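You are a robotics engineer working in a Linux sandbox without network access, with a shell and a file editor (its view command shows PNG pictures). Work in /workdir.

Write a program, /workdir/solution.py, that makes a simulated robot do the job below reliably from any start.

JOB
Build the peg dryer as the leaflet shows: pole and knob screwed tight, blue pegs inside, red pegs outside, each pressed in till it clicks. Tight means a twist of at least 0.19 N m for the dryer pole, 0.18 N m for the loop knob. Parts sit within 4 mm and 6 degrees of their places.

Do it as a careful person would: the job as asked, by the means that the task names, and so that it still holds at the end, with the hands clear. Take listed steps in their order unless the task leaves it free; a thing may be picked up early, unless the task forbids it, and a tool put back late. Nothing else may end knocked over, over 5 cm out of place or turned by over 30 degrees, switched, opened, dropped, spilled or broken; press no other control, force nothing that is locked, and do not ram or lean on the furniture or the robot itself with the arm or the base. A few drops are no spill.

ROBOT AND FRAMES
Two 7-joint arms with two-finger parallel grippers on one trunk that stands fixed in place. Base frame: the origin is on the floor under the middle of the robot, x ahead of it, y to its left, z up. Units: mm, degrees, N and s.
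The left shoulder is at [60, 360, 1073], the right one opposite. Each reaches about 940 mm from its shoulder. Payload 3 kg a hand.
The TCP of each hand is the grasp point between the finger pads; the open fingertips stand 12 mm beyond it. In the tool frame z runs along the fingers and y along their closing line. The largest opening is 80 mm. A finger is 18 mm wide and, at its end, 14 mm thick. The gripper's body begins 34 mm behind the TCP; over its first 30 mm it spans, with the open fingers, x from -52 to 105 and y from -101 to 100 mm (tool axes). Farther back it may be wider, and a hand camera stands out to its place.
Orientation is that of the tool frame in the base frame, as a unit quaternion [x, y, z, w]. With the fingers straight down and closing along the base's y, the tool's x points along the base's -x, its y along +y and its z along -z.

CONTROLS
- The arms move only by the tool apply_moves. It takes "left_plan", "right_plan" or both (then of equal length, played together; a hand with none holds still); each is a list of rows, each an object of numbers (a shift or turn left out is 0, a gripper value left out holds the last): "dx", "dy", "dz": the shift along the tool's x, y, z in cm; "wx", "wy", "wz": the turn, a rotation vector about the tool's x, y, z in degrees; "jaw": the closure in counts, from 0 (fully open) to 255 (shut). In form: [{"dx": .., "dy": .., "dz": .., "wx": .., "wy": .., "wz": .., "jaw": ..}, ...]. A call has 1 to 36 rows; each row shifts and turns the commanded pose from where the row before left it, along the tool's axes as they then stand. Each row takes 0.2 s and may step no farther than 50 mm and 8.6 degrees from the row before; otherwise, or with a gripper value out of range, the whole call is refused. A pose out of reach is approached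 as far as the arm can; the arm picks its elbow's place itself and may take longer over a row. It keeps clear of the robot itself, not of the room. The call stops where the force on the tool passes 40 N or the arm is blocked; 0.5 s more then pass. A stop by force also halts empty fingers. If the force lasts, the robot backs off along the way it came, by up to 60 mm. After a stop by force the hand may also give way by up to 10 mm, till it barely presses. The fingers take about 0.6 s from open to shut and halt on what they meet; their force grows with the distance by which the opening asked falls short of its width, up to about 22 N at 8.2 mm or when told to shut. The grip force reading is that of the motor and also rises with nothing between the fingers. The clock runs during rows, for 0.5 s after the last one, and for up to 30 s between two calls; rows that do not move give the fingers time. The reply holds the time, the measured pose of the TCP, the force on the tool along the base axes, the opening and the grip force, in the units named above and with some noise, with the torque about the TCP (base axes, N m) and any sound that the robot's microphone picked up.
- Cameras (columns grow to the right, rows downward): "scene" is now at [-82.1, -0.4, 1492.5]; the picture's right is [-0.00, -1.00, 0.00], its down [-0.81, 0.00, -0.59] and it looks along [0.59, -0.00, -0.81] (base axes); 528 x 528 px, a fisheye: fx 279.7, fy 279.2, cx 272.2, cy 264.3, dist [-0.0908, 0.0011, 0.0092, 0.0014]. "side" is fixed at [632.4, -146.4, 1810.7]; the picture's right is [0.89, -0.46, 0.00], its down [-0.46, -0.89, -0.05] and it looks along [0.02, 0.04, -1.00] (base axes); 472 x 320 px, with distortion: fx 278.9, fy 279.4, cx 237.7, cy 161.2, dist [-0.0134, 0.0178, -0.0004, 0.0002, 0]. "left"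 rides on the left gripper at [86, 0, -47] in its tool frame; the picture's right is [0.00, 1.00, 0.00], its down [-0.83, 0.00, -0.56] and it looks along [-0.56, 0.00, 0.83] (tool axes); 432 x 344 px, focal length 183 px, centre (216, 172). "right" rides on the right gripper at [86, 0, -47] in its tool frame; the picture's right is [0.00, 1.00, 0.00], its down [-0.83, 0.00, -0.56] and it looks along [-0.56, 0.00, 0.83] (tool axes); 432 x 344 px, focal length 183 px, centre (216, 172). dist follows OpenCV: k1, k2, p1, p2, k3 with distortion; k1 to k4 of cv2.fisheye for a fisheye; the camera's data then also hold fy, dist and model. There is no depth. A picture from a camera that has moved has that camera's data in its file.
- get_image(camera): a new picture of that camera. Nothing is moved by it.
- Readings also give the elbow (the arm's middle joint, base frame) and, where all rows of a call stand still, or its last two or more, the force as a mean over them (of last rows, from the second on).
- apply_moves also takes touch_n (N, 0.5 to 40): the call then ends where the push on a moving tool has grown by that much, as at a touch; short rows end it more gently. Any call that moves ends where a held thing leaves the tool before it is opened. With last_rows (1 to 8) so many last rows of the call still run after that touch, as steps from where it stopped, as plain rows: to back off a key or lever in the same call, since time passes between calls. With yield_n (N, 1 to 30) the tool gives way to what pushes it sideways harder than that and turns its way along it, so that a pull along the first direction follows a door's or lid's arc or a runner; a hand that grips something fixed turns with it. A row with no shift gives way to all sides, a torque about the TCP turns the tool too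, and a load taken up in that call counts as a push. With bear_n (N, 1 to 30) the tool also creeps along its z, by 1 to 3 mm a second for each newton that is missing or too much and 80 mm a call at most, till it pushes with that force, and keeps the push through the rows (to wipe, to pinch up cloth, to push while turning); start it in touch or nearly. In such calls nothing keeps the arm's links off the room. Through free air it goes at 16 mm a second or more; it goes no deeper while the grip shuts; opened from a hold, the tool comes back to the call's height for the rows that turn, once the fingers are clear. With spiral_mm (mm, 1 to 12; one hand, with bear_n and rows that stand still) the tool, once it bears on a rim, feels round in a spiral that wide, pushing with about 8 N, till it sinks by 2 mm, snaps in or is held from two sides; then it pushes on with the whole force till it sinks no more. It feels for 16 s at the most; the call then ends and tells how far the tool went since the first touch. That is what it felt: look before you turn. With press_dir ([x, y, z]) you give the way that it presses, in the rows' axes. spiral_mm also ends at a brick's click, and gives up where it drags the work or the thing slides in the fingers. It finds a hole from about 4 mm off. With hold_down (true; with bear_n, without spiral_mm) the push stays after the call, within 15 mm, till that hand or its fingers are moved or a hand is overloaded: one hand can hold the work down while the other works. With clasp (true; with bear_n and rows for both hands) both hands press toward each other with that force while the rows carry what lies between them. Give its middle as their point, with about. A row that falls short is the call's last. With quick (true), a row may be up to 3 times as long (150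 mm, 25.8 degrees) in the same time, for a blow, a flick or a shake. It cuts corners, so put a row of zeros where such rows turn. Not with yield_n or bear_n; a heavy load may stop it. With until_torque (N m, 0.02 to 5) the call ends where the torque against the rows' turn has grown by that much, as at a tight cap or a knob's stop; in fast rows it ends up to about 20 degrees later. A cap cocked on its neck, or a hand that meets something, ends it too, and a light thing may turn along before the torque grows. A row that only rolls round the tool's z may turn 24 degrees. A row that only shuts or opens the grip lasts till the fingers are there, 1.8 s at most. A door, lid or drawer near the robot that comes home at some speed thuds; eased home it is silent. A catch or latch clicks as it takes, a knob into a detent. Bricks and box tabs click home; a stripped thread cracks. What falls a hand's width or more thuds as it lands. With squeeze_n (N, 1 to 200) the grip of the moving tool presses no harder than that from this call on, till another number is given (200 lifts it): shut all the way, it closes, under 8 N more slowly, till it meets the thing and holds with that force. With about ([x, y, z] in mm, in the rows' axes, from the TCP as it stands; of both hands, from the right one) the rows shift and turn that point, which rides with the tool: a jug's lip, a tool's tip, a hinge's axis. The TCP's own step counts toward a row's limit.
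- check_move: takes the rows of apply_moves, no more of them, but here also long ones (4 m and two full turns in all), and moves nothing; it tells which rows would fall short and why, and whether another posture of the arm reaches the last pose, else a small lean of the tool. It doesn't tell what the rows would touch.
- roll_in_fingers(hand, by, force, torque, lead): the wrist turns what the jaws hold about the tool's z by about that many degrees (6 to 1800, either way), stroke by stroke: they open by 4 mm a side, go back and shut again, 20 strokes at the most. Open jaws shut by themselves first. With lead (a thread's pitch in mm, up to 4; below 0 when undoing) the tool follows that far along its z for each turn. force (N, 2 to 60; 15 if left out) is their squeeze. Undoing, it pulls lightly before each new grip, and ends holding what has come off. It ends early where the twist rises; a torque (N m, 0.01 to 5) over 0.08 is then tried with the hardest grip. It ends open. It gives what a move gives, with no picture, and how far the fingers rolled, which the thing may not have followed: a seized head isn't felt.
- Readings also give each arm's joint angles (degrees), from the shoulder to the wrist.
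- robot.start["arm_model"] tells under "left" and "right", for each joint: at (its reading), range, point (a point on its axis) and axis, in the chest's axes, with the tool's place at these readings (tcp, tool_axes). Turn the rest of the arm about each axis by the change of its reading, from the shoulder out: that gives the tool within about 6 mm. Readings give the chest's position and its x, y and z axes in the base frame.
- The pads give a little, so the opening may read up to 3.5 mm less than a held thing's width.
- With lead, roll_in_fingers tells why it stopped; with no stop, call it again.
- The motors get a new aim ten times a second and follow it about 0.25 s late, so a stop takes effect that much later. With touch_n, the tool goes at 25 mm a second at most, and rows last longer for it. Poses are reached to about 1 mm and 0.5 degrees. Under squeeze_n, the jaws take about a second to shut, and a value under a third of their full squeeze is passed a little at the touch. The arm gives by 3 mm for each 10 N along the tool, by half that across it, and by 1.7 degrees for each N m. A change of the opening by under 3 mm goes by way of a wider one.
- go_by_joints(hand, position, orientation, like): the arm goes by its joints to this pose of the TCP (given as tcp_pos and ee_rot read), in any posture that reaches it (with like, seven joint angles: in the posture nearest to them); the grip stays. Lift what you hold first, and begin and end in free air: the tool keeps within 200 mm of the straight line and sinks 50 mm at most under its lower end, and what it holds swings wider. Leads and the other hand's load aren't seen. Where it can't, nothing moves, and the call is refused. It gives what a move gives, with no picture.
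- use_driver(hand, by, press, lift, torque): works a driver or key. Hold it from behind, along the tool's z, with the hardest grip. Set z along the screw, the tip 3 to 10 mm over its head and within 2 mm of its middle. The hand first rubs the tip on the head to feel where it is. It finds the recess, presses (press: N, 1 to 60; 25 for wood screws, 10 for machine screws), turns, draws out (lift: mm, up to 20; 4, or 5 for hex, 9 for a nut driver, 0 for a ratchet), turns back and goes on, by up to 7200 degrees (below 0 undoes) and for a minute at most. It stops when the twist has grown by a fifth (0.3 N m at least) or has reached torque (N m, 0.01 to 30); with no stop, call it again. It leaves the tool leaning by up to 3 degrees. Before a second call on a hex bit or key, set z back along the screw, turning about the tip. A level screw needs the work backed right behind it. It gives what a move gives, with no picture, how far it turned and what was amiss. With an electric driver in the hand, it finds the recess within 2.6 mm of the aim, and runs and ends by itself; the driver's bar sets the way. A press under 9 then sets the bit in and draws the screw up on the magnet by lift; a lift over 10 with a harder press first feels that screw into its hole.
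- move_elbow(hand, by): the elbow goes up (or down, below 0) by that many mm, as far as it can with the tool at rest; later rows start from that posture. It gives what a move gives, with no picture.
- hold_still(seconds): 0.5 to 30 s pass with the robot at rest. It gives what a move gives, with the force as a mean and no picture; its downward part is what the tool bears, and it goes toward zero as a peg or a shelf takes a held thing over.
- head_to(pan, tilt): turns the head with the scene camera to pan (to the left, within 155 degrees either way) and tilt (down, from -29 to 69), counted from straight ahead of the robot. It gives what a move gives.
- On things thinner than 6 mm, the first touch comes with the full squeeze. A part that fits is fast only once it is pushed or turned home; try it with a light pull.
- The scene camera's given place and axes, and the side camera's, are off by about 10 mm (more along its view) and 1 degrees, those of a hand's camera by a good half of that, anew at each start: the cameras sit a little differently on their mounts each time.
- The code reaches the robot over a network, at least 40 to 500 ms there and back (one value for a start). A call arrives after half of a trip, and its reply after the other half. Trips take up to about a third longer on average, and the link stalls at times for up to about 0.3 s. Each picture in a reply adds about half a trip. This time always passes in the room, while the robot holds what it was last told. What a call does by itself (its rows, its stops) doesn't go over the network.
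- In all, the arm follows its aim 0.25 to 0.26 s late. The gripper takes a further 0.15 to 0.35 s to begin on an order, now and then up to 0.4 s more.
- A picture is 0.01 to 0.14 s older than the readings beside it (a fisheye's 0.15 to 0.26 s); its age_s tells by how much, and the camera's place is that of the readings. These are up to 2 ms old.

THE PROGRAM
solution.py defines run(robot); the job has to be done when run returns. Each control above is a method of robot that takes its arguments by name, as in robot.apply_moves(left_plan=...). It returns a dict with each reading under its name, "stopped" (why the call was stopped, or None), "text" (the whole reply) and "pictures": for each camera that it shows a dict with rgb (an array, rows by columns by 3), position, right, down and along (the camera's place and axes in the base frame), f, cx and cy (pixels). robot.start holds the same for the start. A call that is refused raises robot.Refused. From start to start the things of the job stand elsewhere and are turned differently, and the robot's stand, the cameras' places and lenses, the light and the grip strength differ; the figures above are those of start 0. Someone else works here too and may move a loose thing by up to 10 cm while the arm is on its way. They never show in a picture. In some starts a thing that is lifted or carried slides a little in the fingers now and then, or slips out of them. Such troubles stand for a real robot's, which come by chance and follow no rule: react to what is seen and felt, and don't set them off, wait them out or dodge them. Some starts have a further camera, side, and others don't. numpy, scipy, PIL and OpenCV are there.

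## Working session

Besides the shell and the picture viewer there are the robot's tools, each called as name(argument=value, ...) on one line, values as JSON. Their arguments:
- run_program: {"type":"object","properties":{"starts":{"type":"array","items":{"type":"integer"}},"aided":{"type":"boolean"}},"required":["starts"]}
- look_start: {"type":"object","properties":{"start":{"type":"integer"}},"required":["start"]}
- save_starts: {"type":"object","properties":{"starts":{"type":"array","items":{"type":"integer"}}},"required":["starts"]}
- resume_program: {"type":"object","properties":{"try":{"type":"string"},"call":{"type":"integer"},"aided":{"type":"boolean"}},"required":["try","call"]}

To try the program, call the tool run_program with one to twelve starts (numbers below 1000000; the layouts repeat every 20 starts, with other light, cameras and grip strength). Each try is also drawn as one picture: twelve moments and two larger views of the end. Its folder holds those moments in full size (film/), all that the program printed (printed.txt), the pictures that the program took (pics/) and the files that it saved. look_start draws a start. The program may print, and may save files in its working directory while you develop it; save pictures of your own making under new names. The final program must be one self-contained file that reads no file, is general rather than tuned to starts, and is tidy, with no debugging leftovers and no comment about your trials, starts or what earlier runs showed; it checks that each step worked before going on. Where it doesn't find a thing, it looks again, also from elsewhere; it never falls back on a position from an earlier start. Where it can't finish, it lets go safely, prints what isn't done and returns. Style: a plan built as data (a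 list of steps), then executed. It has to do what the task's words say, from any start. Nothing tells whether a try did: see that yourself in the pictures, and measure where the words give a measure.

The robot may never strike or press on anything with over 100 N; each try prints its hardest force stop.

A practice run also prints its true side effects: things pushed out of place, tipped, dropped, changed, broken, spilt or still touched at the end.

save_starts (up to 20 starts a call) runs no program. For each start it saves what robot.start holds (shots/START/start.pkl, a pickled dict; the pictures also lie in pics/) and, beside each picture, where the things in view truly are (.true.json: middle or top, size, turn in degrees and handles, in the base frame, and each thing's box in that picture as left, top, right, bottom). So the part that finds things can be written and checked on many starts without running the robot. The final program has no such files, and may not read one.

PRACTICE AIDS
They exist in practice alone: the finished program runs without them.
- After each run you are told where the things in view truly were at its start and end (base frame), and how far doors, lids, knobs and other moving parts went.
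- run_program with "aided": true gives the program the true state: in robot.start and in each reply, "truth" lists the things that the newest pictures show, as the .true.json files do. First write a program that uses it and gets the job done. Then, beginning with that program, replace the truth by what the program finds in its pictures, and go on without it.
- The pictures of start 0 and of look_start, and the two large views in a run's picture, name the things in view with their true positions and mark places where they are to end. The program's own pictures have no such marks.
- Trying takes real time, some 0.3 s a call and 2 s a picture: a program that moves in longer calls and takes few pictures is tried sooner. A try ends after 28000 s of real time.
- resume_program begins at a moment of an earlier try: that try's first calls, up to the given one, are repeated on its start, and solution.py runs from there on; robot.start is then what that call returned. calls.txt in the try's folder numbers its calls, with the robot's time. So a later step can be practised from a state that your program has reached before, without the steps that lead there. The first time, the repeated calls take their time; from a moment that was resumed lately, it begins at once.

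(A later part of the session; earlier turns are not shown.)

```bash
cd /workdir; for f in dev/build.py dev/wrap.py dev/x_drop.py dev/rep.py dev/off.py dev/lg.sh dev/stat.py dev/sub.py; do echo "#### $f"; cat $f; done; ls runs/018_start2 | head -20; ls runs/018_start2/pics | wc -l; df -h . | tail -1
```

```text
#### dev/build.py
"""build.py final | dev [stop=N] [resume=runs/NNN_startK:step] [extra=file]"""
import sys,glob,pickle,zlib,base64
src=''.join(open(f).read() for f in sorted(glob.glob('/workdir/src/[a-y]_*.py')))
o=dict(a.split('=') for a in sys.argv[2:])
if sys.argv[1]=='dev':
    res=''
    if 'resume' in o:
        run,step=o['resume'].split(':'); d=pickle.load(open('%s/s%02d.pkl'%(run,int(step)),'rb'))
        st=pickle.load(open('/workdir/shots/0/start.pkl','rb')); st['pictures']={k:{'position':v['position']} for k,v in st['pictures'].items()}; d['start']=st
        res=base64.b64encode(zlib.compress(pickle.dumps(d))).decode(); print('resume at call',d['n'])
    src+='\n_STOP=%s\n_RESUME=%r\n'%(o.get('stop','None'),res)+open('/workdir/dev/wrap.py').read()
    if 'extra' in o: src+=open(o['extra']).read()
open('/workdir/solution.py','w').write(src); compile(src,'s','exec'); print(len(src.split('\n')),'lines')
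#### dev/wrap.py


# ======================= development wrapper (not part of the final program) =======================
import pickle as _pk, time as _tm, traceback as _tb, base64 as _b64, zlib as _zl
np.set_printoptions(precision=2, suppress=True, linewidth=220)
_S = dict(n=0, t=0.0, job=None, views=[], cpu=_tm.process_time(), truth=None)
def _show(T): return np.r_[place_of(T), rotvec(T)]
def _dump(b): return (b.kind, b.pose.copy(), (b.shape.solids[0].high - b.shape.solids[0].low).tolist() if b.kind == 'rack' else None)
def _state(job):
    return dict(table=job.table, tables=dict(job.tables), loose=[_dump(b) for b in job.loose], fixtures=[_dump(b) for b in job.fixtures],
                built={k: _dump(b) for k, b in job.built.items()}, tight=set(job.tight), side=job.hand.side if job.hand else None,
                extra={k: v for k, v in job.__dict__.items() if k not in ('hands', 'hand', 'table', 'tables', 'loose', 'fixtures', 'built', 'tight')},
                hands={s: dict(mount=h.mount.copy(), offset=h.offset.copy(), aim=h.aim.copy(), pose=h.pose.copy(), width=h.width, hold=h.hold, gripped=h.gripped, load=_dump(h.load) if h.load else None) for s, h in job.hands.items()})
def _body(d): return Body(d[0], d[1], Shape([box(d[2][0], d[2][1], (0, d[2][2]))]) if d[2] else None)
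def _restore(job, st):
    job.table, job.tables, job.tight = st['table'], dict(st['tables']), set(st['tight'])
    job.loose = [_body(d) for d in st['loose']]; job.fixtures = [_body(d) for d in st['fixtures']]; job.built = {k: _body(d) for k, d in st['built'].items()}
    job.__dict__.update(st.get('extra', {}))
    for s, h in job.hands.items():
        d = st['hands'][s]
        for k in ('mount', 'offset', 'aim', 'pose', 'width', 'hold', 'gripped'): setattr(h, k, d[k])
        h.load = _body(d['load']) if d['load'] else None
    job.hand = job.hands[st['side']] if st['side'] else None
def _flush():
    for rec in _S['views']:
        rec['after'] = _state(_S['job']); _pk.dump(rec, open('v%04d.pkl' % rec['n'], 'wb'))
    _S['views'] = []
def _swivel(r, side):
    h = _S['job'].hands[side]; T = shift(*r[side + '_tcp_pos']); T[:3, :3] = Rotation.from_quat(r[side + '_ee_rot']).as_matrix()
    a = h.wrist(T) - h.shoulder; a /= norm(a); e = np.array(r[side + '_elbow']) - h.shoulder; e -= a * (e @ a)
    return np.degrees(np.arcsin(e @ np.cross([0, 0, 1], a) / norm(e) / norm(a[:2])))
class _Robot:
    def __init__(s, r): s._r = r; s.start = r.start; s.Refused = r.Refused
    def __getattr__(s, name):
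        def call(**k):
            _flush(); _S['n'] += 1
            r = getattr(s._r, name)(**k)
            _S['t'] = r.get('time', _S['t'])
            if name == 'get_image' and k['camera'] in ('left', 'right'):
                pic = dict(r['pictures'][k['camera']]); pic['rgb'] = cv2.imencode('.png', np.asarray(pic['rgb']))[1].tobytes()
                _S['views'].append(dict(n=_S['n'], side=k['camera'], pic=pic, truth=r.get('truth'), before=_state(_S['job']))); _S['truth'] = r.get('truth')
                print('  #%d look %s' % (_S['n'], k['camera']))
            elif name == 'apply_moves':
                side = 'left' if 'left_plan' in k else 'right'
                ex = [l[:160] for l in r['text'].split('\n') if not l.startswith(('time', 'left_', 'right_', 'chest', 'head pan', 'left joints', 'right joints', 'stops so far')) and 'as much as was asked' not in l and l.strip()]
                T = np.eye(4); T[:3, :3] = Rotation.from_quat(r[side + '_ee_rot']).as_matrix(); T = T @ turn(y=180)
                print('  #%d t%.0f %s%d%s' % (_S['n'], _S['t'], side[0].upper(), len(k[side + '_plan']), ' TOUCH' if r['stopped'] else ''), r[side + '_tcp_pos'], 'yaw %.0f tilt %.1f' % (yaw_of(T), tilt_of(T)),
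                      'F', r[side + '_ft_force'], 'T', r[side + '_torque'], 'w', r[side + '_width'], 'q7', r[side + '_joint angles'][6], 'sw %.0f' % _swivel(r, side), ('>> ' + ' | '.join(ex)) if ex else '')
            return r
        return call
_NAMES = {'foot': 'weighted foot', 'dish': 'drip dish', 'pole': 'dryer pole', 'hub': 'square hub', 'arm': 'dryer arm', 'disc': 'lock disc', 'knob': 'loop knob', 'blue peg': 'fork peg', 'red peg': 'fork peg'}
def _vs(b):
    c = [t for t in _S['truth'] or [] if t['name'] == _NAMES.get(b.kind)]
    if not c: return ''
    t = min(c, key=lambda t: norm(b.middle - t['centre']))
    return '(est-true %s tilt %s)' % (np.round(b.middle - t['centre'], 1), t['tilt'])
def _after(cls, name, fn):
    old = getattr(cls, name) if cls else globals()[name]
    def new(*a, **k):
        t = _tm.process_time(); r = old(*a, **k); fn(r, _tm.process_time() - t, *a, **k); return r
    setattr(cls, name, new) if cls else globals().__setitem__(name, new)
_S['scans'] = []
_after(Freedom, 'scan', lambda r, dt, f, *a, **k: _S['scans'].append((r, f.used.copy())))
_after(None, 'fit', lambda r, dt, *a, **k: _S.__setitem__('support', {b.kind[:4]: round(float(v), 2) for b, v in r.items()}))
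_after(None, 'search', lambda r, dt, v, kind, *a, **k: print('    search %s %.1fs' % (kind, dt), ['%.2f@%d,%d' % (s, *b.middle[:2]) for s, b in r[:9]]))
_after(None, 'fit_mount', lambda r, dt, v, bodies, o: print('    mount %.1fs' % dt, _show(v[0].hand.mount), 'rise %.2f' % r, 'offset', v[0].hand.offset, len(v), _S['support'], *['\n       %s %s %s' % (b.kind, _show(b.pose)[[0, 1, 2, 5]], _vs(b)) for b in bodies]))
_after(Job, 'locate', lambda r, dt, j, p, *a: print('    locate %s moved %.2f score %.2f' % (p.kind, r, _S['scans'][-1][0]), _S['support'], _show(p.pose)[[0, 1, 2, 5]], _vs(p)))
_after(Job, 'check_load', lambda r, dt, j, v: print('    load scan %.2f' % _S['scans'][-1][0], _S['scans'][-1][1][[0, 2, 4]], _S['support'], 'SLID' if j.hand.gripped is j.hand.hold else '', 'hold-anchor', _show(j.hand.hold @ inv(j.hand.gripped)), _vs(v.riders[-1]), '%.1fs' % dt))
_after(Job, 'track_dryer', lambda r, dt, j, *a, **k: print('    dryer %.1fs table %.2f' % (dt, j.table), _S['support'], ' '.join('%s%s' % (n[0] + n[-1], np.round(np.r_[place_of(b.pose), yaw_of(b.pose), tilt_of(b.pose)], 1)[:2 if n in ('foot', 'dish', 'pole') else 5]) for n, b in j.built.items() if 'peg' not in n), _vs(j.built.get('pole', j.built['foot']))))
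_after(Job, 'check_seated', lambda r, dt, j, seat, v: print('    seated', seat.name, r, 'score %.2f' % _S['scans'][-1][0], _S['scans'][-1][1], _vs(j.built[seat.name])))
_after(Job, 'lower', lambda r, dt, j, seat, tool: print('    lowered', seat.name, 'off', place_of(j.hand.pose) - place_of(tool), 'in tool', place_of(inv(tool) @ j.hand.pose)[:2]))
_after(Clutter, 'route', lambda r, dt, c, g: dt > 0.7 and print('    route %.1fs' % dt))
_after(Job, 'plan_grasp', lambda r, dt, *a: dt > 1 and print('    plan %.1fs' % dt))
_init = Job.__init__
def _newinit(j, robot): _init(j, robot); _S['job'] = j
Job.__init__ = _newinit
_attempt = attempt
def attempt(job, robot, step):
    i = PLAN.index(step) if step in PLAN else -1
    _pk.dump(dict(state=_state(job), n=_S['n'], step=i), open('s%02d.pkl' % i, 'wb'))
    print('== STEP %d %s (call %d, t %.0f, cpu %.0f)' % (i, step.title, _S['n'], _S['t'], _tm.process_time() - _S['cpu']))
    if i == _STOP: raise SystemExit
    return _attempt(job, robot, step)
_run = run
def run(robot):
    try:
        if _RESUME:
            d = _pk.loads(_zl.decompress(_b64.b64decode(_RESUME))); r = _Robot(robot)
            r.start = d['start']; job = Job(r); _restore(job, d['state']); _S['n'] = d['n']
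            for step in PLAN[d['step']:]:
                if not attempt(job, r, step): print('FAILED'); break
        else: _run(_Robot(robot))
    except SystemExit: pass
    except Exception: print(_tb.format_exc())
    _flush(); print('== END t %.0f cpu %.0f' % (_S['t'], _tm.process_time() - _S['cpu']))
#### dev/x_drop.py

def _drops(job, names, fractions):
    for name, fraction in zip(names, fractions):
        try:
            seat = SEATS[name]; grip = GRIPS[seat.kind]; hand = job.hand
            part = job.next_part(seat.kind)
            job.pick(part, job.plan_grasp(part, seat), grip.opening, grip.lift)
            cost, spin = job.best_spin(seat, hand.hold, hand.split(hand.aim)[1])
            goal = shift(z=seat.entry + 28) @ job.seat_pose(seat) @ spin @ inv(hand.hold)
            way = job.clutter(hand.width).route(goal)
            poses = [hand.aim]
            for g in way: poses += hand.between(poses[-1], g, 40)
            rows = [dict(zip(ROW_KEYS, np.r_[place_of(s) / 10, rotvec(s)].tolist())) for s in [inv(a) @ b for a, b in zip(poses, poses[1:])]]
            k = max(0, int(fraction * len(rows)) - 2); rows[k]['jaw'] = jaw_for(hand.width + 14)
            print('DROP', name, 'row', k, 'of', len(rows), place_of(poses[k + 2]))
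            hand.load = None
            hand.play(rows, goal)
            job.hand.robot.hold_still(seconds=3)
            job.overview([(540, 170, 300, 0), (540, 340, 280, 0)])
        except Trouble as t: print('trouble', t)
    job.overview([(620, 90, 330, 25), (620, 400, 260, -25), (600, -20, 330, 0), (680, 250, 280, 0)])
    job.finish()
    job.hand.robot.get_image(camera='scene')
    raise SystemExit
#### dev/rep.py
"""offline: rebuild job and view from a run's vNNNN.pkl"""
exec(open('/workdir/dev/off.py').read())
_w=open('/workdir/dev/wrap.py').read()
exec(_w[_w.index('def _body'):_w.index('def _flush')])
_st=pickle.load(open('/workdir/shots/0/start.pkl','rb'))
class Fake:
    start=_st
    class Refused(Exception): pass
    def get_image(s,camera): return {'pictures':{camera:s.pic}}
def rd(run): return glob.glob('/workdir/runs/'+run)[0] if '/' not in run else run
def load(run,n,when='before',job=None):
    rec=pickle.load(open('%s/v%04d.pkl'%(rd(run),n),'rb'))
    pic=dict(rec['pic']); pic['rgb']=cv2.imdecode(np.frombuffer(pic['rgb'],np.uint8),1)
    r=Fake(); r.pic=pic; j=Job(r); _restore(j,rec['before']); h=j.hands[rec['side']]; v=h.look()
    if when=='after':
        _restore(j,rec['after'])
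        if h.load and len(v.riders)>1: v.riders[1].pose=v.riders[0].pose@h.hold
    if job: v.hand=job.hands[rec['side']]
    v.raw=pic['rgb']; v.name='%s:%d'%(run[:11],n); v.truth=rec['truth']
    return j,v
def looks(run): return sorted(int(f[-8:-4]) for f in glob.glob(rd(run)+'/v*.pkl'))
def draw(run,ns,out='/tmp/o.png',cols=2,S=2,when='after',half=None,centre=None,bare=False):
    ims=[]
    for n in ns:
        j,v=load(run,n,when); bodies=[] if bare else [b for b in j.bodies if b.shape.colour]+v.riders[1:]
        ims.append(overlay(v,bodies,j.bodies,S=S,half=half,centre=centre))
    sheet(ims,out,cols)
if __name__=='__main__' and len(sys.argv)>2 and sys.argv[0].endswith('rep.py'):
    o=dict(a.split('=') for a in sys.argv[2:] if '=' in a)
    draw(sys.argv[1],[int(a) for a in sys.argv[2:] if '=' not in a],**{k:(v if k in('out','when') else eval(v)) for k,v in o.items()})
#### dev/off.py
"""offline helpers"""
import sys,pickle,time,glob
src=''.join(open(f).read() for f in sorted(glob.glob('/workdir/src/[a-y]_*.py')))
exec(compile(src,'src','exec'))
np.set_printoptions(precision=2,suppress=True,linewidth=200)
class Dummy:
    def __init__(s): s.mount=np.eye(4)
def oldview(path,hand,side):
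    d=pickle.load(open(path,'rb')); st=d['state']
    T=np.eye(4); u,_,vt=np.linalg.svd(np.array([d['right'],d['down'],d['along']]).T); T[:3,:3]=u@vt; T[:3,3]=d['position']
    tool=np.eye(4); tool[:3,:3]=Rotation.from_quat(st[side+'_ee_rot']).as_matrix(); tool[:3,3]=st[side+'_tcp_pos']
    v=View(hand,d,T,[Body('gripper',tool,gripper_shape(st[side+'_width']))]); v.raw=d['rgb']; v.truth=d['truth']; v.name=path.split('/')[-1]; v.tool=tool; v.width=st[side+'_width']
    return v
def overlay(v,bodies,others=(),S=4,half=60,centre=None,reach=1.5):
    ss=[s for s in (v.sight(b,list(others)+list(bodies),reach) for b in bodies) if s]
    raw=getattr(v,'raw',None); raw=v.rgb.astype(np.uint8) if raw is None else raw
    if half is None: im=raw; o=np.zeros(2)
    else:
        uv=np.vstack([v.project(moved(s.body.pose,s.points)) for s in ss]) if ss else np.array([[216,172.]])
        c=np.round((uv.max(0)+uv.min(0))/2 if centre is None else centre)
        im=cv2.getRectSubPix(raw,(2*half+1,2*half+1),(float(c[0]),float(c[1]))); o=c-half
    im=cv2.resize(im,None,fx=S,fy=S,interpolation=cv2.INTER_CUBIC)
    for s in ss:
        uv=v.project(moved(s.body.pose,s.points)); e=misses(s)
        for q,m,w in zip((uv-o+.5)*S-.5,e,s.weights):
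            cv2.circle(im,(int(round(q[0]*16)),int(round(q[1]*16))),int(16*(1.0 if S>2.5 else .6)),(0,255,0) if w>.1 and abs(m)<.5 else (255,255,0) if w>.1 else (255,0,255),-1,cv2.LINE_AA,4)
    im=np.ascontiguousarray(im[::-1,::-1]); cv2.putText(im,getattr(v,'name',''),(5,15),0,.5,(255,255,0),1)
    return im
def sheet(ims,out,cols=3):
    ims=list(ims)
    while len(ims)%cols: ims.append(ims[0]*0)
    cv2.imwrite(out,np.vstack([np.hstack(ims[i:i+cols]) for i in range(0,len(ims),cols)])[...,::-1])
def show(T): return np.r_[place_of(T),rotvec(T)]
def ring_stats(views,body,others=(),reach=1.5):
    """mean radial residual (mm) per ring/flank of a round body"""
    acc={}
    for v in views:
        s=v.sight(body,others,reach)
        if not s: continue
        P=s.points; r=np.hypot(P[:,0],P[:,1]); e=misses(s); W=moved(body.pose,P)
        er=(P*[1,1,0]/r[:,None])@body.pose[:3,:3].T
        dr=((v.project(W+er*.1)-v.project(W))*s.normals).sum(1)*10; dz=((v.project(W+body.pose[:3,2]*.1)-v.project(W))*s.normals).sum(1)*10
        zs={z for so in body.shape.solids if hasattr(so,'z') for z in so.z}
        for p,rr,a,b,c,w in zip(P,r,dr,dz,e,s.weights):
            acc.setdefault((round(rr,1),round(p[2],1) if round(p[2],3) in zs else -1),[]).append((a,b,c,w))
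    for k in sorted(acc):
        A=np.array(acc[k]); w=A[:,3].copy()
        if w.sum()<4: continue
        x=np.zeros(2)
        for _ in range(5):
            ww=w/(1+((A[:,2]+A[:,:2]@x)/.4)**2); x=-np.linalg.solve((A[:,:2].T*ww)@A[:,:2]+np.eye(2)*.05,(A[:,:2].T*ww)@A[:,2])
        print('  r %5.1f z %5.1f n %4d w %.2f  dr %5.2f dz %5.2f  mad %.2f'%(*k,len(A),w.mean(),*x,np.median(np.abs(A[:,2]+A[:,:2]@x)[w>.1])))
#### dev/lg.sh
#!/bin/bash
# lg.sh run from to [cols]
awk -v a="== STEP $2 " -v b="== STEP $(( ${3:-$2} + 1 )) " 'index($0,a)==1{p=1} index($0,b)==1{p=0} p' /workdir/runs/$1/printed.txt | sed -e 's/ tilt / /; s/\[//g; s/\]//g; s/,//g; s/  */ /g' | cut -c1-${4:-200}
#### dev/stat.py
import sys,re,glob
for run in sorted(sum([glob.glob('/workdir/runs/'+a+'*') for a in sys.argv[1:]],[])):
    L=open(run+'/printed.txt').read().split('\n'); out=[]; t=0; last=0; touches=[]; 
    for l in L:
        m=re.match(r'== STEP (\d+) .*t (\d+),',l)
        if m: touches=[]; step=int(m[1])
        if 'TOUCH' in l and '#' in l: touches.append(float(re.search(r'\[(.*?)\]',l)[1].split(',')[2]))
        if 'load scan' in l: touches=[]
        if l.strip().startswith('lowered'):
            off=[float(x) for x in re.search(r'off \[(.*?)\]',l)[1].split()]
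            out.append('%d:%.1f%s'%(step,off[2],''.join('/%.0f'%(z-touches[-1]+off[2]) for z in touches[:-1])))
    print(run.split('/')[-1],' '.join(out))
#### dev/sub.py
def sub(f,a,b):
    f='/workdir/src/'+{'a':'a_geom','b':'b_vision','c':'c_hand','d':'d_job'}[f]+'.py' if len(f)==1 else f
    s=open(f).read(); assert s.count(a)==1,(f,a,s.count(a)); open(f,'w').write(s.replace(a,b))
calls.txt
film
film.png
pics
printed.txt
s00.pkl
s01.pkl
s02.pkl
s03.pkl
s04.pkl
s05.pkl
s06.pkl
s07.pkl
s08.pkl
s09.pkl
s10.pkl
s11.pkl
s12.pkl
s13.pkl
s14.pkl
276
/dev/vda        252G  1.9G   80G   3% /
```

```bash
cd /workdir; ls runs/018_start2/film; ls runs/018_start2/*.png; dev/lg.sh 018_start2 0 8 200 | cut -c1-220 | head -220
```

```text
00_0s.png
01_67s.png
02_99s.png
03_156s.png
04_223s.png
05_278s.png
06_383s.png
07_479s.png
08_668s.png
09_921s.png
10_1025s.png
11_1148s.png
runs/018_start2/film.png
== STEP 0 find the parts on the left (call 2 t 4 cpu 0)
 #3 t7 L9 540.2 169.1 1026.3 yaw 0 7.9 F 0.3 -0.1 -0.9 T 0.01 -0.01 -0.01 w 79.7 q7 24.0 
 #4 look left
 #5 t10 L7 541.1 339.5 1027.5 yaw 0 8.0 F 0.0 -0.1 -0.2 T -0.01 -0.01 -0.02 w 79.7 q7 2.8 
 #6 look left
 search hub 1.0s '0.99@617141' '0.99@618142' '0.99@618144' '0.85@624141' '0.82@618144' '0.76@624140' '0.73@624144' '0.59@617144' '0.59@617143'
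 search disc 0.1s '1.00@616236' '1.00@616237' '0.90@624236' '0.90@624237'
 search arm 6.3s '0.94@758256' '0.94@758256' '0.94@705257' '0.94@705256' '0.89@810256' '0.89@810256' '0.84@864258' '0.84@864258' '0.80@864264'
 search knob 7.8s '0.93@616327' '0.92@617326' '0.92@617327' '0.92@617327' '0.92@617327' '0.92@617327' '0.92@617327' '0.91@618326' '0.89@617326'
 #7 t29 L11 613.3 184.4 852.0 yaw 63 0.2 F 0.3 0.2 -1.6 T 0.05 -0.03 0.02 w 79.7 q7 82.5 
 #8 look left
 #9 t34 L13 577.2 253.9 851.8 yaw -17 24.6 F -0.1 -1.0 0.0 T -0.03 -0.01 0.0 w 79.7 q7 15.9 
 #10 look left
 #11 t37 L9 623.0 136.3 867.0 yaw -17 21.7 F -0.4 -0.2 -0.2 T 0.03 0.01 0.03 w 79.7 q7 12.7 
 #12 look left
 #13 t42 L14 619.6 205.9 840.7 yaw -102 14.7 F -0.1 -0.7 0.0 T -0.01 0.03 -0.03 w 79.7 q7 -78.7 
 #14 look left
 #15 t44 L5 696.4 216.0 905.5 yaw -102 0.1 F 0.4 -0.3 -0.7 T 0.01 -0.01 0.05 w 79.7 q7 -72.2 
 #16 look left
 #17 t49 L14 619.2 187.9 850.3 yaw 168 0.2 F -0.2 -0.3 -0.3 T 0.01 -0.01 -0.04 w 79.7 q7 -145.0 
 #18 look left
 mount 4.6s 1.26 -3.94 -2.83 -0.05 -0.47 0.11 rise -1.89 offset -0.62 -0.63 0.15 8 {'hub': 0.88 'disc': 0.86 'arm': 0.93 'knob': 0.81} 
 hub 612.57 140.24 748.17 -0.22 (est-true -0.4 0.2 -0.8 0) 
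 disc 612.8 235.33 748.13 0. (est-true -0.2 0.3 -0.3 0) 
 arm 752.31 309.67 751.08 -90.3 (est-true 0. -0.3 -0.4 0) 
 arm 700.25 309.8 751.15 -90.26 (est-true 0. -0.2 -0.4 0) 
 arm 804.35 309.48 751.02 -90.26 (est-true 0.1 -0.5 -0.5 0) 
 arm 856.25 309.21 751.02 -90.22 (est-true 0. -0.8 -0.5 0) 
 knob 613.34 325.04 748.21 89.75 (est-true 0.3 0. -0.4 0)
done: find the parts on the left
== STEP 1 find the parts on the right (call 18 t 49 cpu 22)
 #19 t61 L27 468.8 400.7 1046.9 yaw 0 0.1 F 0.0 -0.4 0.7 T -0.03 -0.01 0.0 w 79.7 q7 -29.7 
 #20 t64 R9 539.0 -169.4 1027.6 yaw 0 8.0 F 0.1 0.3 0.0 T 0.02 0.01 0.02 w 80.2 q7 23.3 
 #21 look right
 #22 t67 R7 538.6 -340.0 1027.6 yaw 0 8.0 F 0.0 -0.1 0.0 T -0.02 0.0 -0.04 w 80.2 q7 1.8 
 #23 look right
 search foot 1.2s '0.99@744-25' '0.99@744-25' '0.99@744-26' '0.99@744-25' '0.98@738-25' '0.98@738-26' '0.98@738-26' '0.97@738-25' '0.31@873-377'
 search dish 0.4s '1.00@792-253' '1.00@793-253' '0.76@804-253'
 search blue peg 0.4s '0.98@595-358' '0.98@595-357' '0.96@598-270' '0.96@598-270' '0.96@597-270' '0.96@597-270' '0.91@641-270' '0.91@641-270' '0.91@641-270'
 search red peg 0.4s '1.00@598-225' '1.00@640-358' '1.00@641-313' '1.00@598-225' '1.00@641-313' '1.00@640-358' '1.00@641-225' '1.00@642-225'
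 search pole 1.9s '0.84@804-402' '0.82@800-401' '0.80@804-404' '0.70@791-399' '0.64@789-396' '0.46@928-426' '0.37@907-128' '0.26@751-393' '0.20@676-330'
 #24 t75 R9 622.6 -89.4 1009.5 yaw -25 8.0 F -0.7 0.2 0.9 T 0.0 -0.02 -0.02 w 80.2 q7 60.6 
 #25 look right
 #26 t79 R10 620.1 -403.2 1007.0 yaw 25 7.9 F 0.6 0.0 -0.2 T 0.03 0.01 0.02 w 80.2 q7 -34.1 
 #27 look right
 search blue peg 0.2s '0.65@600-316' '0.54@596-306'
 #28 t84 R15 618.1 -288.8 906.7 yaw -73 0.1 F -0.7 -0.5 0.5 T -0.01 0.02 -0.01 w 80.2 q7 81.1 
 #29 look right
 #30 t88 R13 557.8 -249.4 907.3 yaw 7 25.1 F -0.8 0.1 0.2 T 0.02 0.02 0.03 w 80.2 q7 34.4 
 #31 look right
 #32 t92 R9 651.2 -338.3 922.0 yaw 7 21.9 F -0.4 -0.2 -0.1 T 0.0 0.0 0.03 w 80.2 q7 1.4 
 #33 look right
 #34 t96 R14 620.2 -311.3 896.5 yaw 92 15.0 F -0.3 0.1 -0.9 T 0.01 -0.01 -0.03 w 80.2 q7 -94.0 
 #35 look right
 #36 t99 R5 550.7 -337.6 964.3 yaw 92 0.2 F -0.2 0.6 0.5 T 0.01 -0.01 -0.01 w 80.2 q7 -90.3 
 #37 look right
 #38 t104 R14 621.1 -292.4 906.1 yaw -178 0.0 F 0.2 -0.7 0.1 T 0.01 0.01 0.0 w 80.2 q7 -159.7 
 #39 look right
 mount 7.8s 3.13 5.8 0.44 -0.09 -0.03 -0.52 rise 0.46 offset 0.34 0.36 -0.18 8 {'foot': 0.92 'dish': 0.83 'blue': 0.85 'red ': 0.91 'pole': 0.83} 
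 foot 742.31 -25.13 748.81 0. (est-true 0.3 -0.1 -0.1 0) 
 dish 801.81 -250.17 748.63 0. (est-true -0.2 -0.2 -0.2 0) 
 blue peg 604.04 -357.25 756.49 0. (est-true 0. -0.2 -0.5 0) 
 blue peg 604.24 -267.17 756.55 0. (est-true 0.2 -0.2 -0.5 0) 
 blue peg 649.3 -267.33 756.5 0. (est-true 0.3 44.7 -0.5 0) 
 red peg 604.37 -222.12 756.57 0. (est-true -44.6 -0.1 -0.4 0) 
 red peg 649.14 -357.36 756.48 0. (est-true 0.1 -0.4 -0.5 0) 
 red peg 649.16 -312.26 756.51 0. (est-true 0.2 -0.3 -0.5 0) 
 red peg 649.4 -222.35 756.62 0. (est-true 0.4 -0.4 -0.4 0) 
 pole 811.38 -400.35 756.58 0. (est-true 0.4 -0.4 0.2 0) 
 blue peg 604.05 -312.19 756.53 0. (est-true 0.1 -0.2 -0.5 0)
done: find the parts on the right
== STEP 2 stand the foot within reach (call 39 t 104 cpu 38)
 #40 t116 R10 742.4 -25.8 836.5 yaw -180 0.2 F 0.6 -0.2 -0.1 T -0.04 -0.02 0.01 w 48.0 q7 -140.0 
 #41 look right
 locate foot moved 0.19 score 1.00 {'foot': 0.99} 742.22 -25.2 748.66 0. (est-true 0.2 -0.2 -0.2 0)
 #42 t121 R16 742.2 -24.8 776.5 yaw -180 0.1 F 0.3 0.5 -0.2 T 0.0 0.03 0.0 w 48.0 q7 -139.9 
 #43 look right
 locate foot moved 0.22 score 0.91 {'foot': 0.64} 742.31 -25.11 748.48 0. (est-true 0.3 -0.1 -0.4 0)
 #44 t123 R1 742.2 -25.0 776.5 yaw -180 0.2 F 0.8 -1.0 -0.4 T 0.36 -0.06 0.15 w 27.7 q7 -139.9 
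 #45 t126 R6 742.1 -25.3 780.2 yaw -180 0.2 F 0.7 -0.3 -11.5 T -0.01 0.02 -0.01 w 27.7 q7 -139.9 
 #46 look right
 load scan 0.82 0. 0. 0. {'foot': 0.93} hold-anchor 0.55 0.17 -0.14 0.04 -0.61 0. (est-true -0.2 -0.4 -0.5 0) 0.4s
 #47 t129 R5 659.4 -28.5 784.1 yaw -180 0.4 F 0.4 -0.3 -10.1 T 0.01 0.01 -0.03 w 27.7 q7 -130.9 
 #48 look right
 load scan 0.86 1. 0. -1.5 {'foot': 0.91} hold-anchor 0.65 0.2 -0.08 0.05 -0.72 0. (est-true -0. 0.3 -0.2 1) 0.4s
 #49 t131 R2 659.6 -28.6 779.6 yaw -180 0.4 F -0.3 0.2 -11.2 T 0.0 0.01 -0.01 w 27.7 q7 -130.8 
 #50 t132 R2 659.6 -28.7 779.6 yaw -180 0.4 F 0.0 -0.2 -11.0 T 0.01 0.01 -0.03 w 27.7 q7 -130.8 
 #51 t134 R2 659.6 -28.7 779.6 yaw -180 0.4 F 0.0 0.6 -11.8 T -0.04 0.01 0.0 w 27.7 q7 -130.8 
 #52 t135 R3 TOUCH 659.7 -29.0 776.4 yaw -180 0.3 F 0.8 0.9 -10.3 T -0.03 -0.01 0.02 w 27.7 q7 -130.9 
 lowered foot off 0.46 0.8 -0.1 in tool 0.46 -0.8 
 #53 t137 R1 660.3 -29.0 776.7 yaw -180 0.4 F 1.0 0.2 0.6 T 0.01 -0.01 0.01 w 47.4 q7 -130.9 
 #54 t139 R6 659.0 -29.3 836.8 yaw -180 0.4 F 0.3 0.3 0.3 T -0.02 0.0 -0.01 w 47.4 q7 -132.2 
 #55 look right
 dryer 0.0s table 748.57 {'foot': 1.0} ft660.2 -29. (est-true 0.2 -0. -0.4 0)
 seated foot True score 0.90 0. 0. 0.5 0. 0. 0. (est-true 0.2 -0. -0.4 0)
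done: stand the foot within reach
== STEP 3 lay the dish on the foot (call 55 t 139 cpu 40)
 #56 t143 R8 801.6 -183.9 825.2 yaw -180 0.0 F -0.5 -0.6 0.0 T -0.01 0.03 0.0 w 25.5 q7 -153.5 
 #57 look right
 locate dish moved 0.13 score 1.00 {'dish': 0.96} 801.89 -250.24 748.7 0. (est-true -0.1 -0.2 -0.1 0)
 #58 t147 R15 801.2 -182.0 766.1 yaw -180 0.0 F -0.6 0.4 -0.1 T 0.01 0.01 0.0 w 25.5 q7 -153.4 
 #59 look right
 locate dish moved 0.27 score 1.00 {'dish': 0.94} 801.79 -250.19 748.95 0. (est-true -0.2 -0.2 0.1 0)
 #60 t149 R1 801.3 -182.0 766.2 yaw -180 0.0 F 1.5 -0.8 0.0 T 0.01 0.04 0.0 w 3.3 q7 -153.4 
 #61 t152 R8 802.1 -181.8 795.9 yaw -180 0.1 F -0.2 -0.6 -0.8 T 0.08 0.01 0.01 w 3.3 q7 -153.5 
 #62 look right
 load scan 0.89 -1. 0. 0. {'dish': 0.91} hold-anchor -0.23 0.08 0.26 0.04 -0.08 0.42 (est-true -0. 0.2 -0.7 0) 0.3s
 #63 t156 R11 660.0 37.9 829.0 yaw -179 0.2 F -0.8 0.3 0.1 T 0.06 0.01 0.0 w 3.3 q7 -130.3 
 #64 look right
 load scan 0.86 0. 0. 0. {'dish': 0.9} hold-anchor -0.26 0.11 0.28 0.11 -0.17 0.48 (est-true 0.3 -0.7 -0.6 0) 0.4s
 dryer 0.0s table 748.58 {'foot': 0.95} ft660. -29. (est-true 0. 0. -0.2 0)
 #65 t160 R7 660.8 39.4 808.6 yaw -179 0.2 F 0.1 -0.4 -0.8 T 0.05 0.0 0.01 w 3.3 q7 -130.0 
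 #66 look right
 load scan 0.86 -1. 1. 0. {'dish': 0.84} hold-anchor -0.24 0.04 0.21 0.08 -0.1 0.44 (est-true -0.1 0.3 0.3 0) 0.4s
 dryer 0.1s table 748.58 {'foot': 0.96} ft660. -28.9 (est-true 0. 0.1 -0.2 0)
 #67 t162 R2 660.5 38.5 806.5 yaw -179 0.2 F 0.2 0.6 -0.7 T 0.01 -0.04 0.01 w 3.3 q7 -130.0 
 #68 t163 R2 660.5 38.6 806.6 yaw -179 0.2 F 0.1 -0.4 -0.4 T 0.03 0.03 0.01 w 3.3 q7 -130.0 
 #69 t165 R2 659.5 38.9 806.3 yaw -179 0.2 F 0.9 -0.4 -0.2 T 0.04 0.04 0.04 w 3.3 q7 -129.9 
 #70 t168 R11 TOUCH 659.6 40.0 780.3 yaw -179 0.2 F 1.6 -0.1 -0.8 T 0.0 -0.02 0.0 w 3.3 q7 -129.6 
 lowered dish off -0.05 0.68 0.11 in tool -0.04 -0.68
 #71 t169 R1 659.6 40.0 780.3 yaw -179 0.2 F -0.3 -0.4 -0.1 T -0.01 -0.01 -0.01 w 26.4 q7 -129.6 
 #72 t172 R6 659.1 39.3 839.3 yaw -179 0.1 F -0.7 -0.2 0.5 T 0.0 -0.02 0.05 w 26.4 q7 -130.4 
 #73 look right
 dryer 0.1s table 748.57 {'foot': 0.96 'dish': 0.89} ft660.2 -28.9 dh659.8 -28.2 (est-true 0.2 0.1 -0.3 0)
 seated dish True score 0.82 0. 0. -0.5 0. 0. 0. (est-true -0.2 -0.2 -0.2 0)
done: lay the dish on the foot
== STEP 4 screw the pole on (call 73 t 172 cpu 42)
 #74 t177 R16 812.1 -398.5 980.8 yaw 165 0.0 F -0.5 -0.3 -1.2 T 0.02 0.03 -0.01 w 34.3 q7 -158.3 
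 #75 look right
 locate pole moved 0.12 score 0.85 {'pole': 0.87} 811.47 -400.36 756.5 0. (est-true 0.5 -0.4 0.2 0)
 #76 t182 R15 810.8 -399.3 921.6 yaw 165 0.0 F -0.3 -0.4 -0.1 T -0.03 -0.03 -0.01 w 34.3 q7 -157.4 
 #77 look right
 locate pole moved 0.52 score 0.56 {'pole': 0.86} 811.03 -400.16 756.33 0. (est-true 0.1 -0.2 -0. 0)
 #78 t184 R1 810.8 -399.3 921.8 yaw 165 0.0 F 0.2 0.7 -0.7 T 0.02 0.0 -0.03 w 11.4 q7 -157.4 
 #79 t187 R8 811.1 -399.8 957.3 yaw 165 0.0 F 0.6 -0.6 -0.8 T 0.0 0.01 -0.02 w 11.4 q7 -158.1 
 #80 look right
 load scan 0.77 1. -1. 0. {'pole': 0.92} hold-anchor 0.1 0.11 0.14 -0.23 -0.22 0. (est-true -0.5 -0. -0.7 0) 0.4s
 #81 t192 R13 658.6 -29.0 980.7 yaw -150 0.5 F -0.1 0.0 -0.6 T 0.0 0.01 0.0 w 11.4 q7 -166.0 
 #82 look right
 load scan 0.84 0. 0. 0. {'pole': 0.86} hold-anchor 0.12 0.2 0.18 -0.18 -0.01 0. (est-true -0.7 -0.6 -0.3 0) 0.3s
 dryer 0.1s table 748.56 {'foot': 1.0 'dish': 0.82} ft660.1 -28.8 dh659.5 -27.9 (est-true 0.1 0.2 -0.3 0)
 #83 t195 R7 659.8 -29.9 955.6 yaw -150 0.2 F -1.1 0.0 -0.8 T 0.01 -0.01 -0.01 w 11.4 q7 -164.7 
 #84 look right
 load scan 0.84 -1. 0. 0. {'pole': 0.91} hold-anchor 0.17 0.14 0.17 -0.23 -0.05 0. (est-true 0.1 -0.6 -0.3 0) 0.4s
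 dryer 0.2s table 748.56 {'foot': 1.0 'dish': 0.83} ft660.2 -28.8 dh659.5 -28. (est-true 0.2 0.2 -0.3 0)
 #85 t197 R2 660.1 -29.0 952.6 yaw -150 0.2 F 0.7 0.5 -0.5 T 0.02 0.01 0.0 w 11.4 q7 -164.6 
 #86 t199 R2 660.1 -29.0 952.6 yaw -150 0.2 F -0.3 -0.3 -1.0 T 0.0 0.02 -0.02 w 11.4 q7 -164.6 
 #87 t200 R2 659.3 -28.6 953.5 yaw -150 0.2 F -0.5 -0.2 -0.3 T 0.04 0.01 -0.01 w 11.4 q7 -164.6 
 #88 t202 R8 TOUCH 659.1 -29.6 940.7 yaw -150 0.2 F 0.7 0.1 -1.9 T 0.05 -0.06 0.03 w 11.4 q7 -164.2 
 lowered pole off -0.47 -0.59 4.51 in tool -0.7 0.26
 #89 t210 R36 659.2 -30.3 940.0 yaw -60 0.3 F -2.9 -0.3 -5.1 T 0.07 0.09 0.06 w 11.4 q7 87.5 
 #90 t212 R7 TOUCH 658.5 -30.5 939.7 yaw -60 0.1 F -3.1 -0.5 -2.8 T 0.03 0.0 -0.01 w 11.4 q7 87.6 
 #91 t213 R1 658.9 -30.5 939.8 yaw -60 0.2 F -4.4 1.1 -4.4 T -0.01 0.03 0.01 w 11.4 q7 87.5 
 #92 t215 R1 658.6 -30.5 939.9 yaw -60 0.1 F -0.1 -0.3 -0.1 T 0.0 0.02 0.0 w 28.5 q7 87.6 
 #93 t219 R14 659.0 -30.6 940.2 yaw -141 0.3 F -0.2 0.3 -0.2 T 0.02 -0.03 -0.01 w 28.5 q7 -173.1 
 #94 t220 R2 660.5 -29.2 939.5 yaw -141 0.2 F 0.1 -0.7 -0.2 T 0.01 0.01 -0.03 w 28.5 q7 -172.8 
 #95 t221 R2 660.5 -29.4 940.2 yaw -141 0.2 F 0.0 -0.4 -0.2 T 0.04 0.02 0.0 w 28.5 q7 -172.8 
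 #96 t222 R2 661.0 -28.5 939.1 yaw -141 0.2 F 0.3 0.3 0.5 T -0.01 0.01 -0.02 w 28.5 q7 -172.7 
 #97 t224 R1 660.7 -27.8 938.9 yaw -141 0.2 F -1.3 2.6 -0.1 T 0.04 -0.01 0.01 w 11.3 q7 -172.7 
 #98 t230 R15 663.1 -31.1 939.7 yaw -71 0.8 F 4.6 -1.8 0.8 T -0.06 -0.09 0.08 w 11.3 q7 98.0 
 #99 t232 R1 665.1 -32.4 938.9 yaw -72 0.6 F -0.4 1.3 -0.3 T 0.02 -0.03 -0.01 w 28.4 q7 97.9 
 #100 t236 R15 661.1 -30.4 937.9 yaw -141 0.2 F 1.9 -4.0 0.0 T -0.02 0.01 -0.06 w 28.9 q7 -173.3 
 #101 t237 R2 660.3 -30.2 938.3 yaw -141 0.2 F 4.0 -4.3 1.3 T 0.0 -0.04 0.0 w 28.9 q7 -173.1 
 #102 t239 R2 660.3 -30.1 938.3 yaw -141 0.2 F 3.9 -3.6 0.0 T 0.02 -0.05 -0.01 w 28.9 q7 -173.1 
 #103 t240 R2 660.3 -30.1 938.3 yaw -141 0.2 F 3.5 -4.0 0.1 T 0.0 -0.05 0.03 w 28.9 q7 -173.1 
 #104 t241 R1 660.2 -30.8 938.1 yaw -141 0.2 F 2.7 -5.1 -0.6 T -0.1 -0.09 -0.04 w 11.5 q7 -173.2 
 #105 t246 R15 656.4 -23.9 936.7 yaw -71 0.5 F -8.1 2.2 6.1 T 0.06 0.38 0.01 w 11.5 q7 97.6 
 #106 t249 R1 654.8 -23.4 936.2 yaw -71 0.2 F -0.3 -0.5 -0.3 T -0.05 -0.03 0.04 w 27.4 q7 97.9 
 #107 t253 R15 657.4 -26.6 936.1 yaw -140 0.2 F -1.7 3.1 2.1 T 0.02 0.0 -0.05 w 28.0 q7 -173.6 
 #108 t254 R2 657.9 -26.8 936.2 yaw -140 0.3 F -4.4 2.8 0.9 T -0.01 -0.01 0.04 w 27.9 q7 -173.5 
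 #109 t255 R2 657.9 -26.8 936.2 yaw -140 0.3 F -3.9 4.0 0.3 T -0.01 0.03 0.02 w 27.9 q7 -173.5 
 #110 t257 R2 657.9 -26.8 936.2 yaw -140 0.3 F -2.9 3.9 0.3 T 0.01 0.04 0.04 w 27.9 q7 -173.5 
 #111 t258 R1 657.5 -25.8 936.7 yaw -140 0.6 F -5.7 3.4 2.0 T 0.11 0.11 0.02 w 11.4 q7 -173.7 
 #112 t262 R15 TOUCH 661.4 -32.7 934.1 yaw -68 0.2 F -3.6 -2.3 1.3 T 0.09 -0.12 -0.12 w 11.4 q7 93.5 >> stopped in row 15 (right hand): the torque grew by the amount asked; the commanded pose is now t
 #113 t264 R1 661.2 -32.8 935.3 yaw -67 0.2 F 0.3 0.2 -0.6 T -0.01 0.0 0.01 w 34.1 q7 93.5 
 #114 t266 R6 660.1 -31.5 994.3 yaw -68 0.2 F 0.2 -0.5 0.4 T 0.01 -0.02 0.0 w 34.1 q7 94.0 
 #115 look right
 dryer 0.1s table 748.55 {'foot': 1.0 'dish': 0.9 'pole': 0.9} ft661. -32.9 dh661.6 -32.4 pe661. -32.9 (est-true -0. 0.1 -0.8 0)
 seated pole True score 0.82 0. 0. 1. 0. 0. 0. (est-true -0. 0.1 -0.8 0)
done: screw the pole on
== STEP 5 tighten the pole (call 115 t 266 cpu 45)
 #116 t274 R29 687.7 -80.0 939.4 yaw 120 59.8 F 0.5 -0.3 0.0 T 0.01 0.0 -0.03 w 58.3 q7 -117.7 
 #117 t277 R13 659.3 -31.7 907.5 yaw 120 59.8 F -0.1 0.6 -0.2 T 0.01 0.01 0.01 w 58.3 q7 -118.9 
 #118 t279 R2 660.3 -31.6 908.7 yaw 120 59.8 F -1.1 0.4 0.1 T 0.01 -0.01 0.01 w 58.3 q7 -118.7 
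 #119 t280 R2 661.1 -32.2 908.4 yaw 120 59.8 F 0.2 -0.1 0.0 T -0.01 -0.03 -0.01 w 58.3 q7 -118.7 
 #120 t281 R2 661.2 -32.3 908.5 yaw 120 59.8 F -0.2 -1.1 -0.1 T -0.02 -0.01 -0.02 w 58.3 q7 -118.7 
 #121 t282 R1 661.2 -32.3 908.5 yaw 120 59.8 F -0.6 0.3 -0.7 T 0.02 0.03 0.0 w 58.3 q7 -118.7 
 #122 t284 R1 661.2 -32.3 908.5 yaw 120 59.8 F -0.1 -0.2 -0.4 T 0.06 0.0 0.01 w 58.3 q7 -118.7 
 #123 t285 R1 661.2 -32.3 908.5 yaw 120 59.8 F -0.5 0.1 -0.3 T -0.01 0.0 0.0 w 58.3 q7 -118.7 
 #124 t286 R1 661.2 -32.3 908.5 yaw 120 59.8 F -0.4 -1.3 1.2 T 0.0 0.02 -0.01 w 58.3 q7 -118.7 
 #125 t288 R1 661.6 -33.1 908.8 yaw 120 59.8 F -2.1 -1.5 0.7 T 0.04 -0.1 -0.01 w 34.5 q7 -118.9 
 #126 t289 R2 661.3 -32.7 908.7 yaw 113 60.1 F -1.7 -0.6 -0.1 T 0.18 -0.36 0.07 w 34.5 q7 -118.8 
 #127 t290 R2 661.2 -32.0 908.7 yaw 107 59.9 F -1.2 0.4 -0.1 T -0.02 -0.02 0.15 w 34.5 q7 -118.9 
 #128 t292 R1 661.4 -32.0 908.7 yaw 102 59.8 F -3.3 1.2 0.9 T -0.04 -0.19 0.26 w 34.5 q7 -119.2 
 #129 t293 R1 661.4 -32.0 908.7 yaw 102 59.9 F -3.3 -0.1 0.1 T -0.01 -0.2 0.27 w 34.5 q7 -119.2 
 #130 t294 R1 661.4 -32.0 908.7 yaw 102 59.9 F -2.3 1.5 -0.4 T 0.04 -0.19 0.19 w 34.5 q7 -119.2 
 #131 t295 R1 661.4 -32.0 908.7 yaw 102 59.9 F -3.7 1.1 0.8 T -0.01 -0.19 0.17 w 34.5 q7 -119.3 
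 #132 t296 R1 661.3 -32.0 908.7 yaw 100 60.0 F -1.8 1.8 0.5 T 0.0 0.07 0.21 w 34.5 q7 -119.7 
 #133 t297 R1 661.4 -32.0 908.7 yaw 99 60.0 F -2.2 2.4 0.6 T -0.02 -0.01 0.23 w 34.5 q7 -119.6 
 #134 t298 R1 661.4 -32.0 908.7 yaw 99 60.1 F -1.7 1.5 0.4 T 0.03 -0.08 0.24 w 34.5 q7 -119.6 
 #135 t299 R1 661.4 -32.0 908.7 yaw 99 59.9 F -0.9 2.5 -0.1 T 0.01 0.01 0.14 w 34.5 q7 -119.6 
 #136 t301 R1 661.6 -32.9 908.5 yaw 96 59.9 F 1.8 -0.6 -0.5 T 0.01 0.0 0.25 w 34.5 q7 -120.2 
 #137 t302 R1 661.5 -32.9 908.5 yaw 96 59.9 F 2.1 -0.9 0.2 T -0.02 -0.03 0.17 w 34.5 q7 -120.2 
 #138 t303 R1 661.5 -32.9 908.5 yaw 96 60.0 F 2.0 -1.7 -0.5 T -0.04 -0.02 0.13 w 34.5 q7 -120.2 
 #139 t304 R1 661.5 -32.9 908.5 yaw 96 60.0 F 2.3 -1.6 0.3 T 0.0 -0.02 0.1 w 34.5 q7 -120.2 
 #140 t305 R1 661.3 -31.2 908.6 yaw 91 59.9 F -0.2 3.0 0.0 T 0.12 -0.13 0.34 w 34.5 q7 -121.7 
 #141 t306 R1 661.3 -31.3 908.6 yaw 91 59.9 F -0.9 2.2 0.0 T 0.04 -0.11 0.27 w 34.5 q7 -121.7 
 #142 t307 R1 661.3 -31.3 908.6 yaw 91 59.8 F -1.3 2.2 0.2 T 0.05 -0.12 0.2 w 34.5 q7 -121.7 
 #143 t308 R1 661.3 -31.3 908.6 yaw 91 59.8 F -1.5 3.4 0.1 T 0.03 -0.07 0.13 w 34.5 q7 -121.7 
 #144 t309 R1 662.2 -32.0 908.6 yaw 89 60.0 F 1.4 -0.9 -0.4 T -0.01 -0.13 0.39 w 34.4 q7 -122.5 
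 #145 t310 R1 662.1 -31.9 908.6 yaw 88 60.0 F 3.2 -0.3 1.8 T 0.0 -0.2 0.36 w 34.4 q7 -122.5 
 #146 t312 R1 662.1 -31.9 908.6 yaw 88 60.0 F 2.1 -0.2 -0.1 T -0.02 -0.21 0.24 w 34.4 q7 -122.6 
 #147 t313 R1 662.1 -31.9 908.6 yaw 88 59.9 F 2.1 0.1 0.1 T 0.02 -0.2 0.21 w 34.4 q7 -122.6 
 #148 t314 R1 661.4 -31.7 908.3 yaw 87 59.7 F -2.0 -0.9 0.6 T 0.04 -0.07 0.42 w 34.4 q7 -122.9 
 #149 t315 R1 661.4 -31.7 908.3 yaw 86 59.7 F -3.0 0.4 -0.7 T 0.03 -0.05 0.35 w 34.4 q7 -122.9 
 #150 t316 R1 661.5 -31.6 908.3 yaw 86 59.6 F -3.6 1.0 0.1 T -0.01 -0.07 0.32 w 34.4 q7 -122.8 
 #151 t317 R1 661.5 -31.6 908.3 yaw 86 59.6 F -2.5 0.8 0.5 T 0.0 -0.08 0.32 w 34.4 q7 -122.8 
 #152 t319 R1 662.6 -32.2 908.5 yaw 85 59.8 F -0.3 -0.4 -0.6 T -0.03 0.05 0.02 w 57.9 q7 -122.5 
pole tightened with 0.33 N m
 #153 t320 R1 662.6 -32.2 908.5 yaw 85 59.8 F 0.2 -0.4 0.1 T 0.02 0.0 -0.02 w 57.9 q7 -122.5 
```

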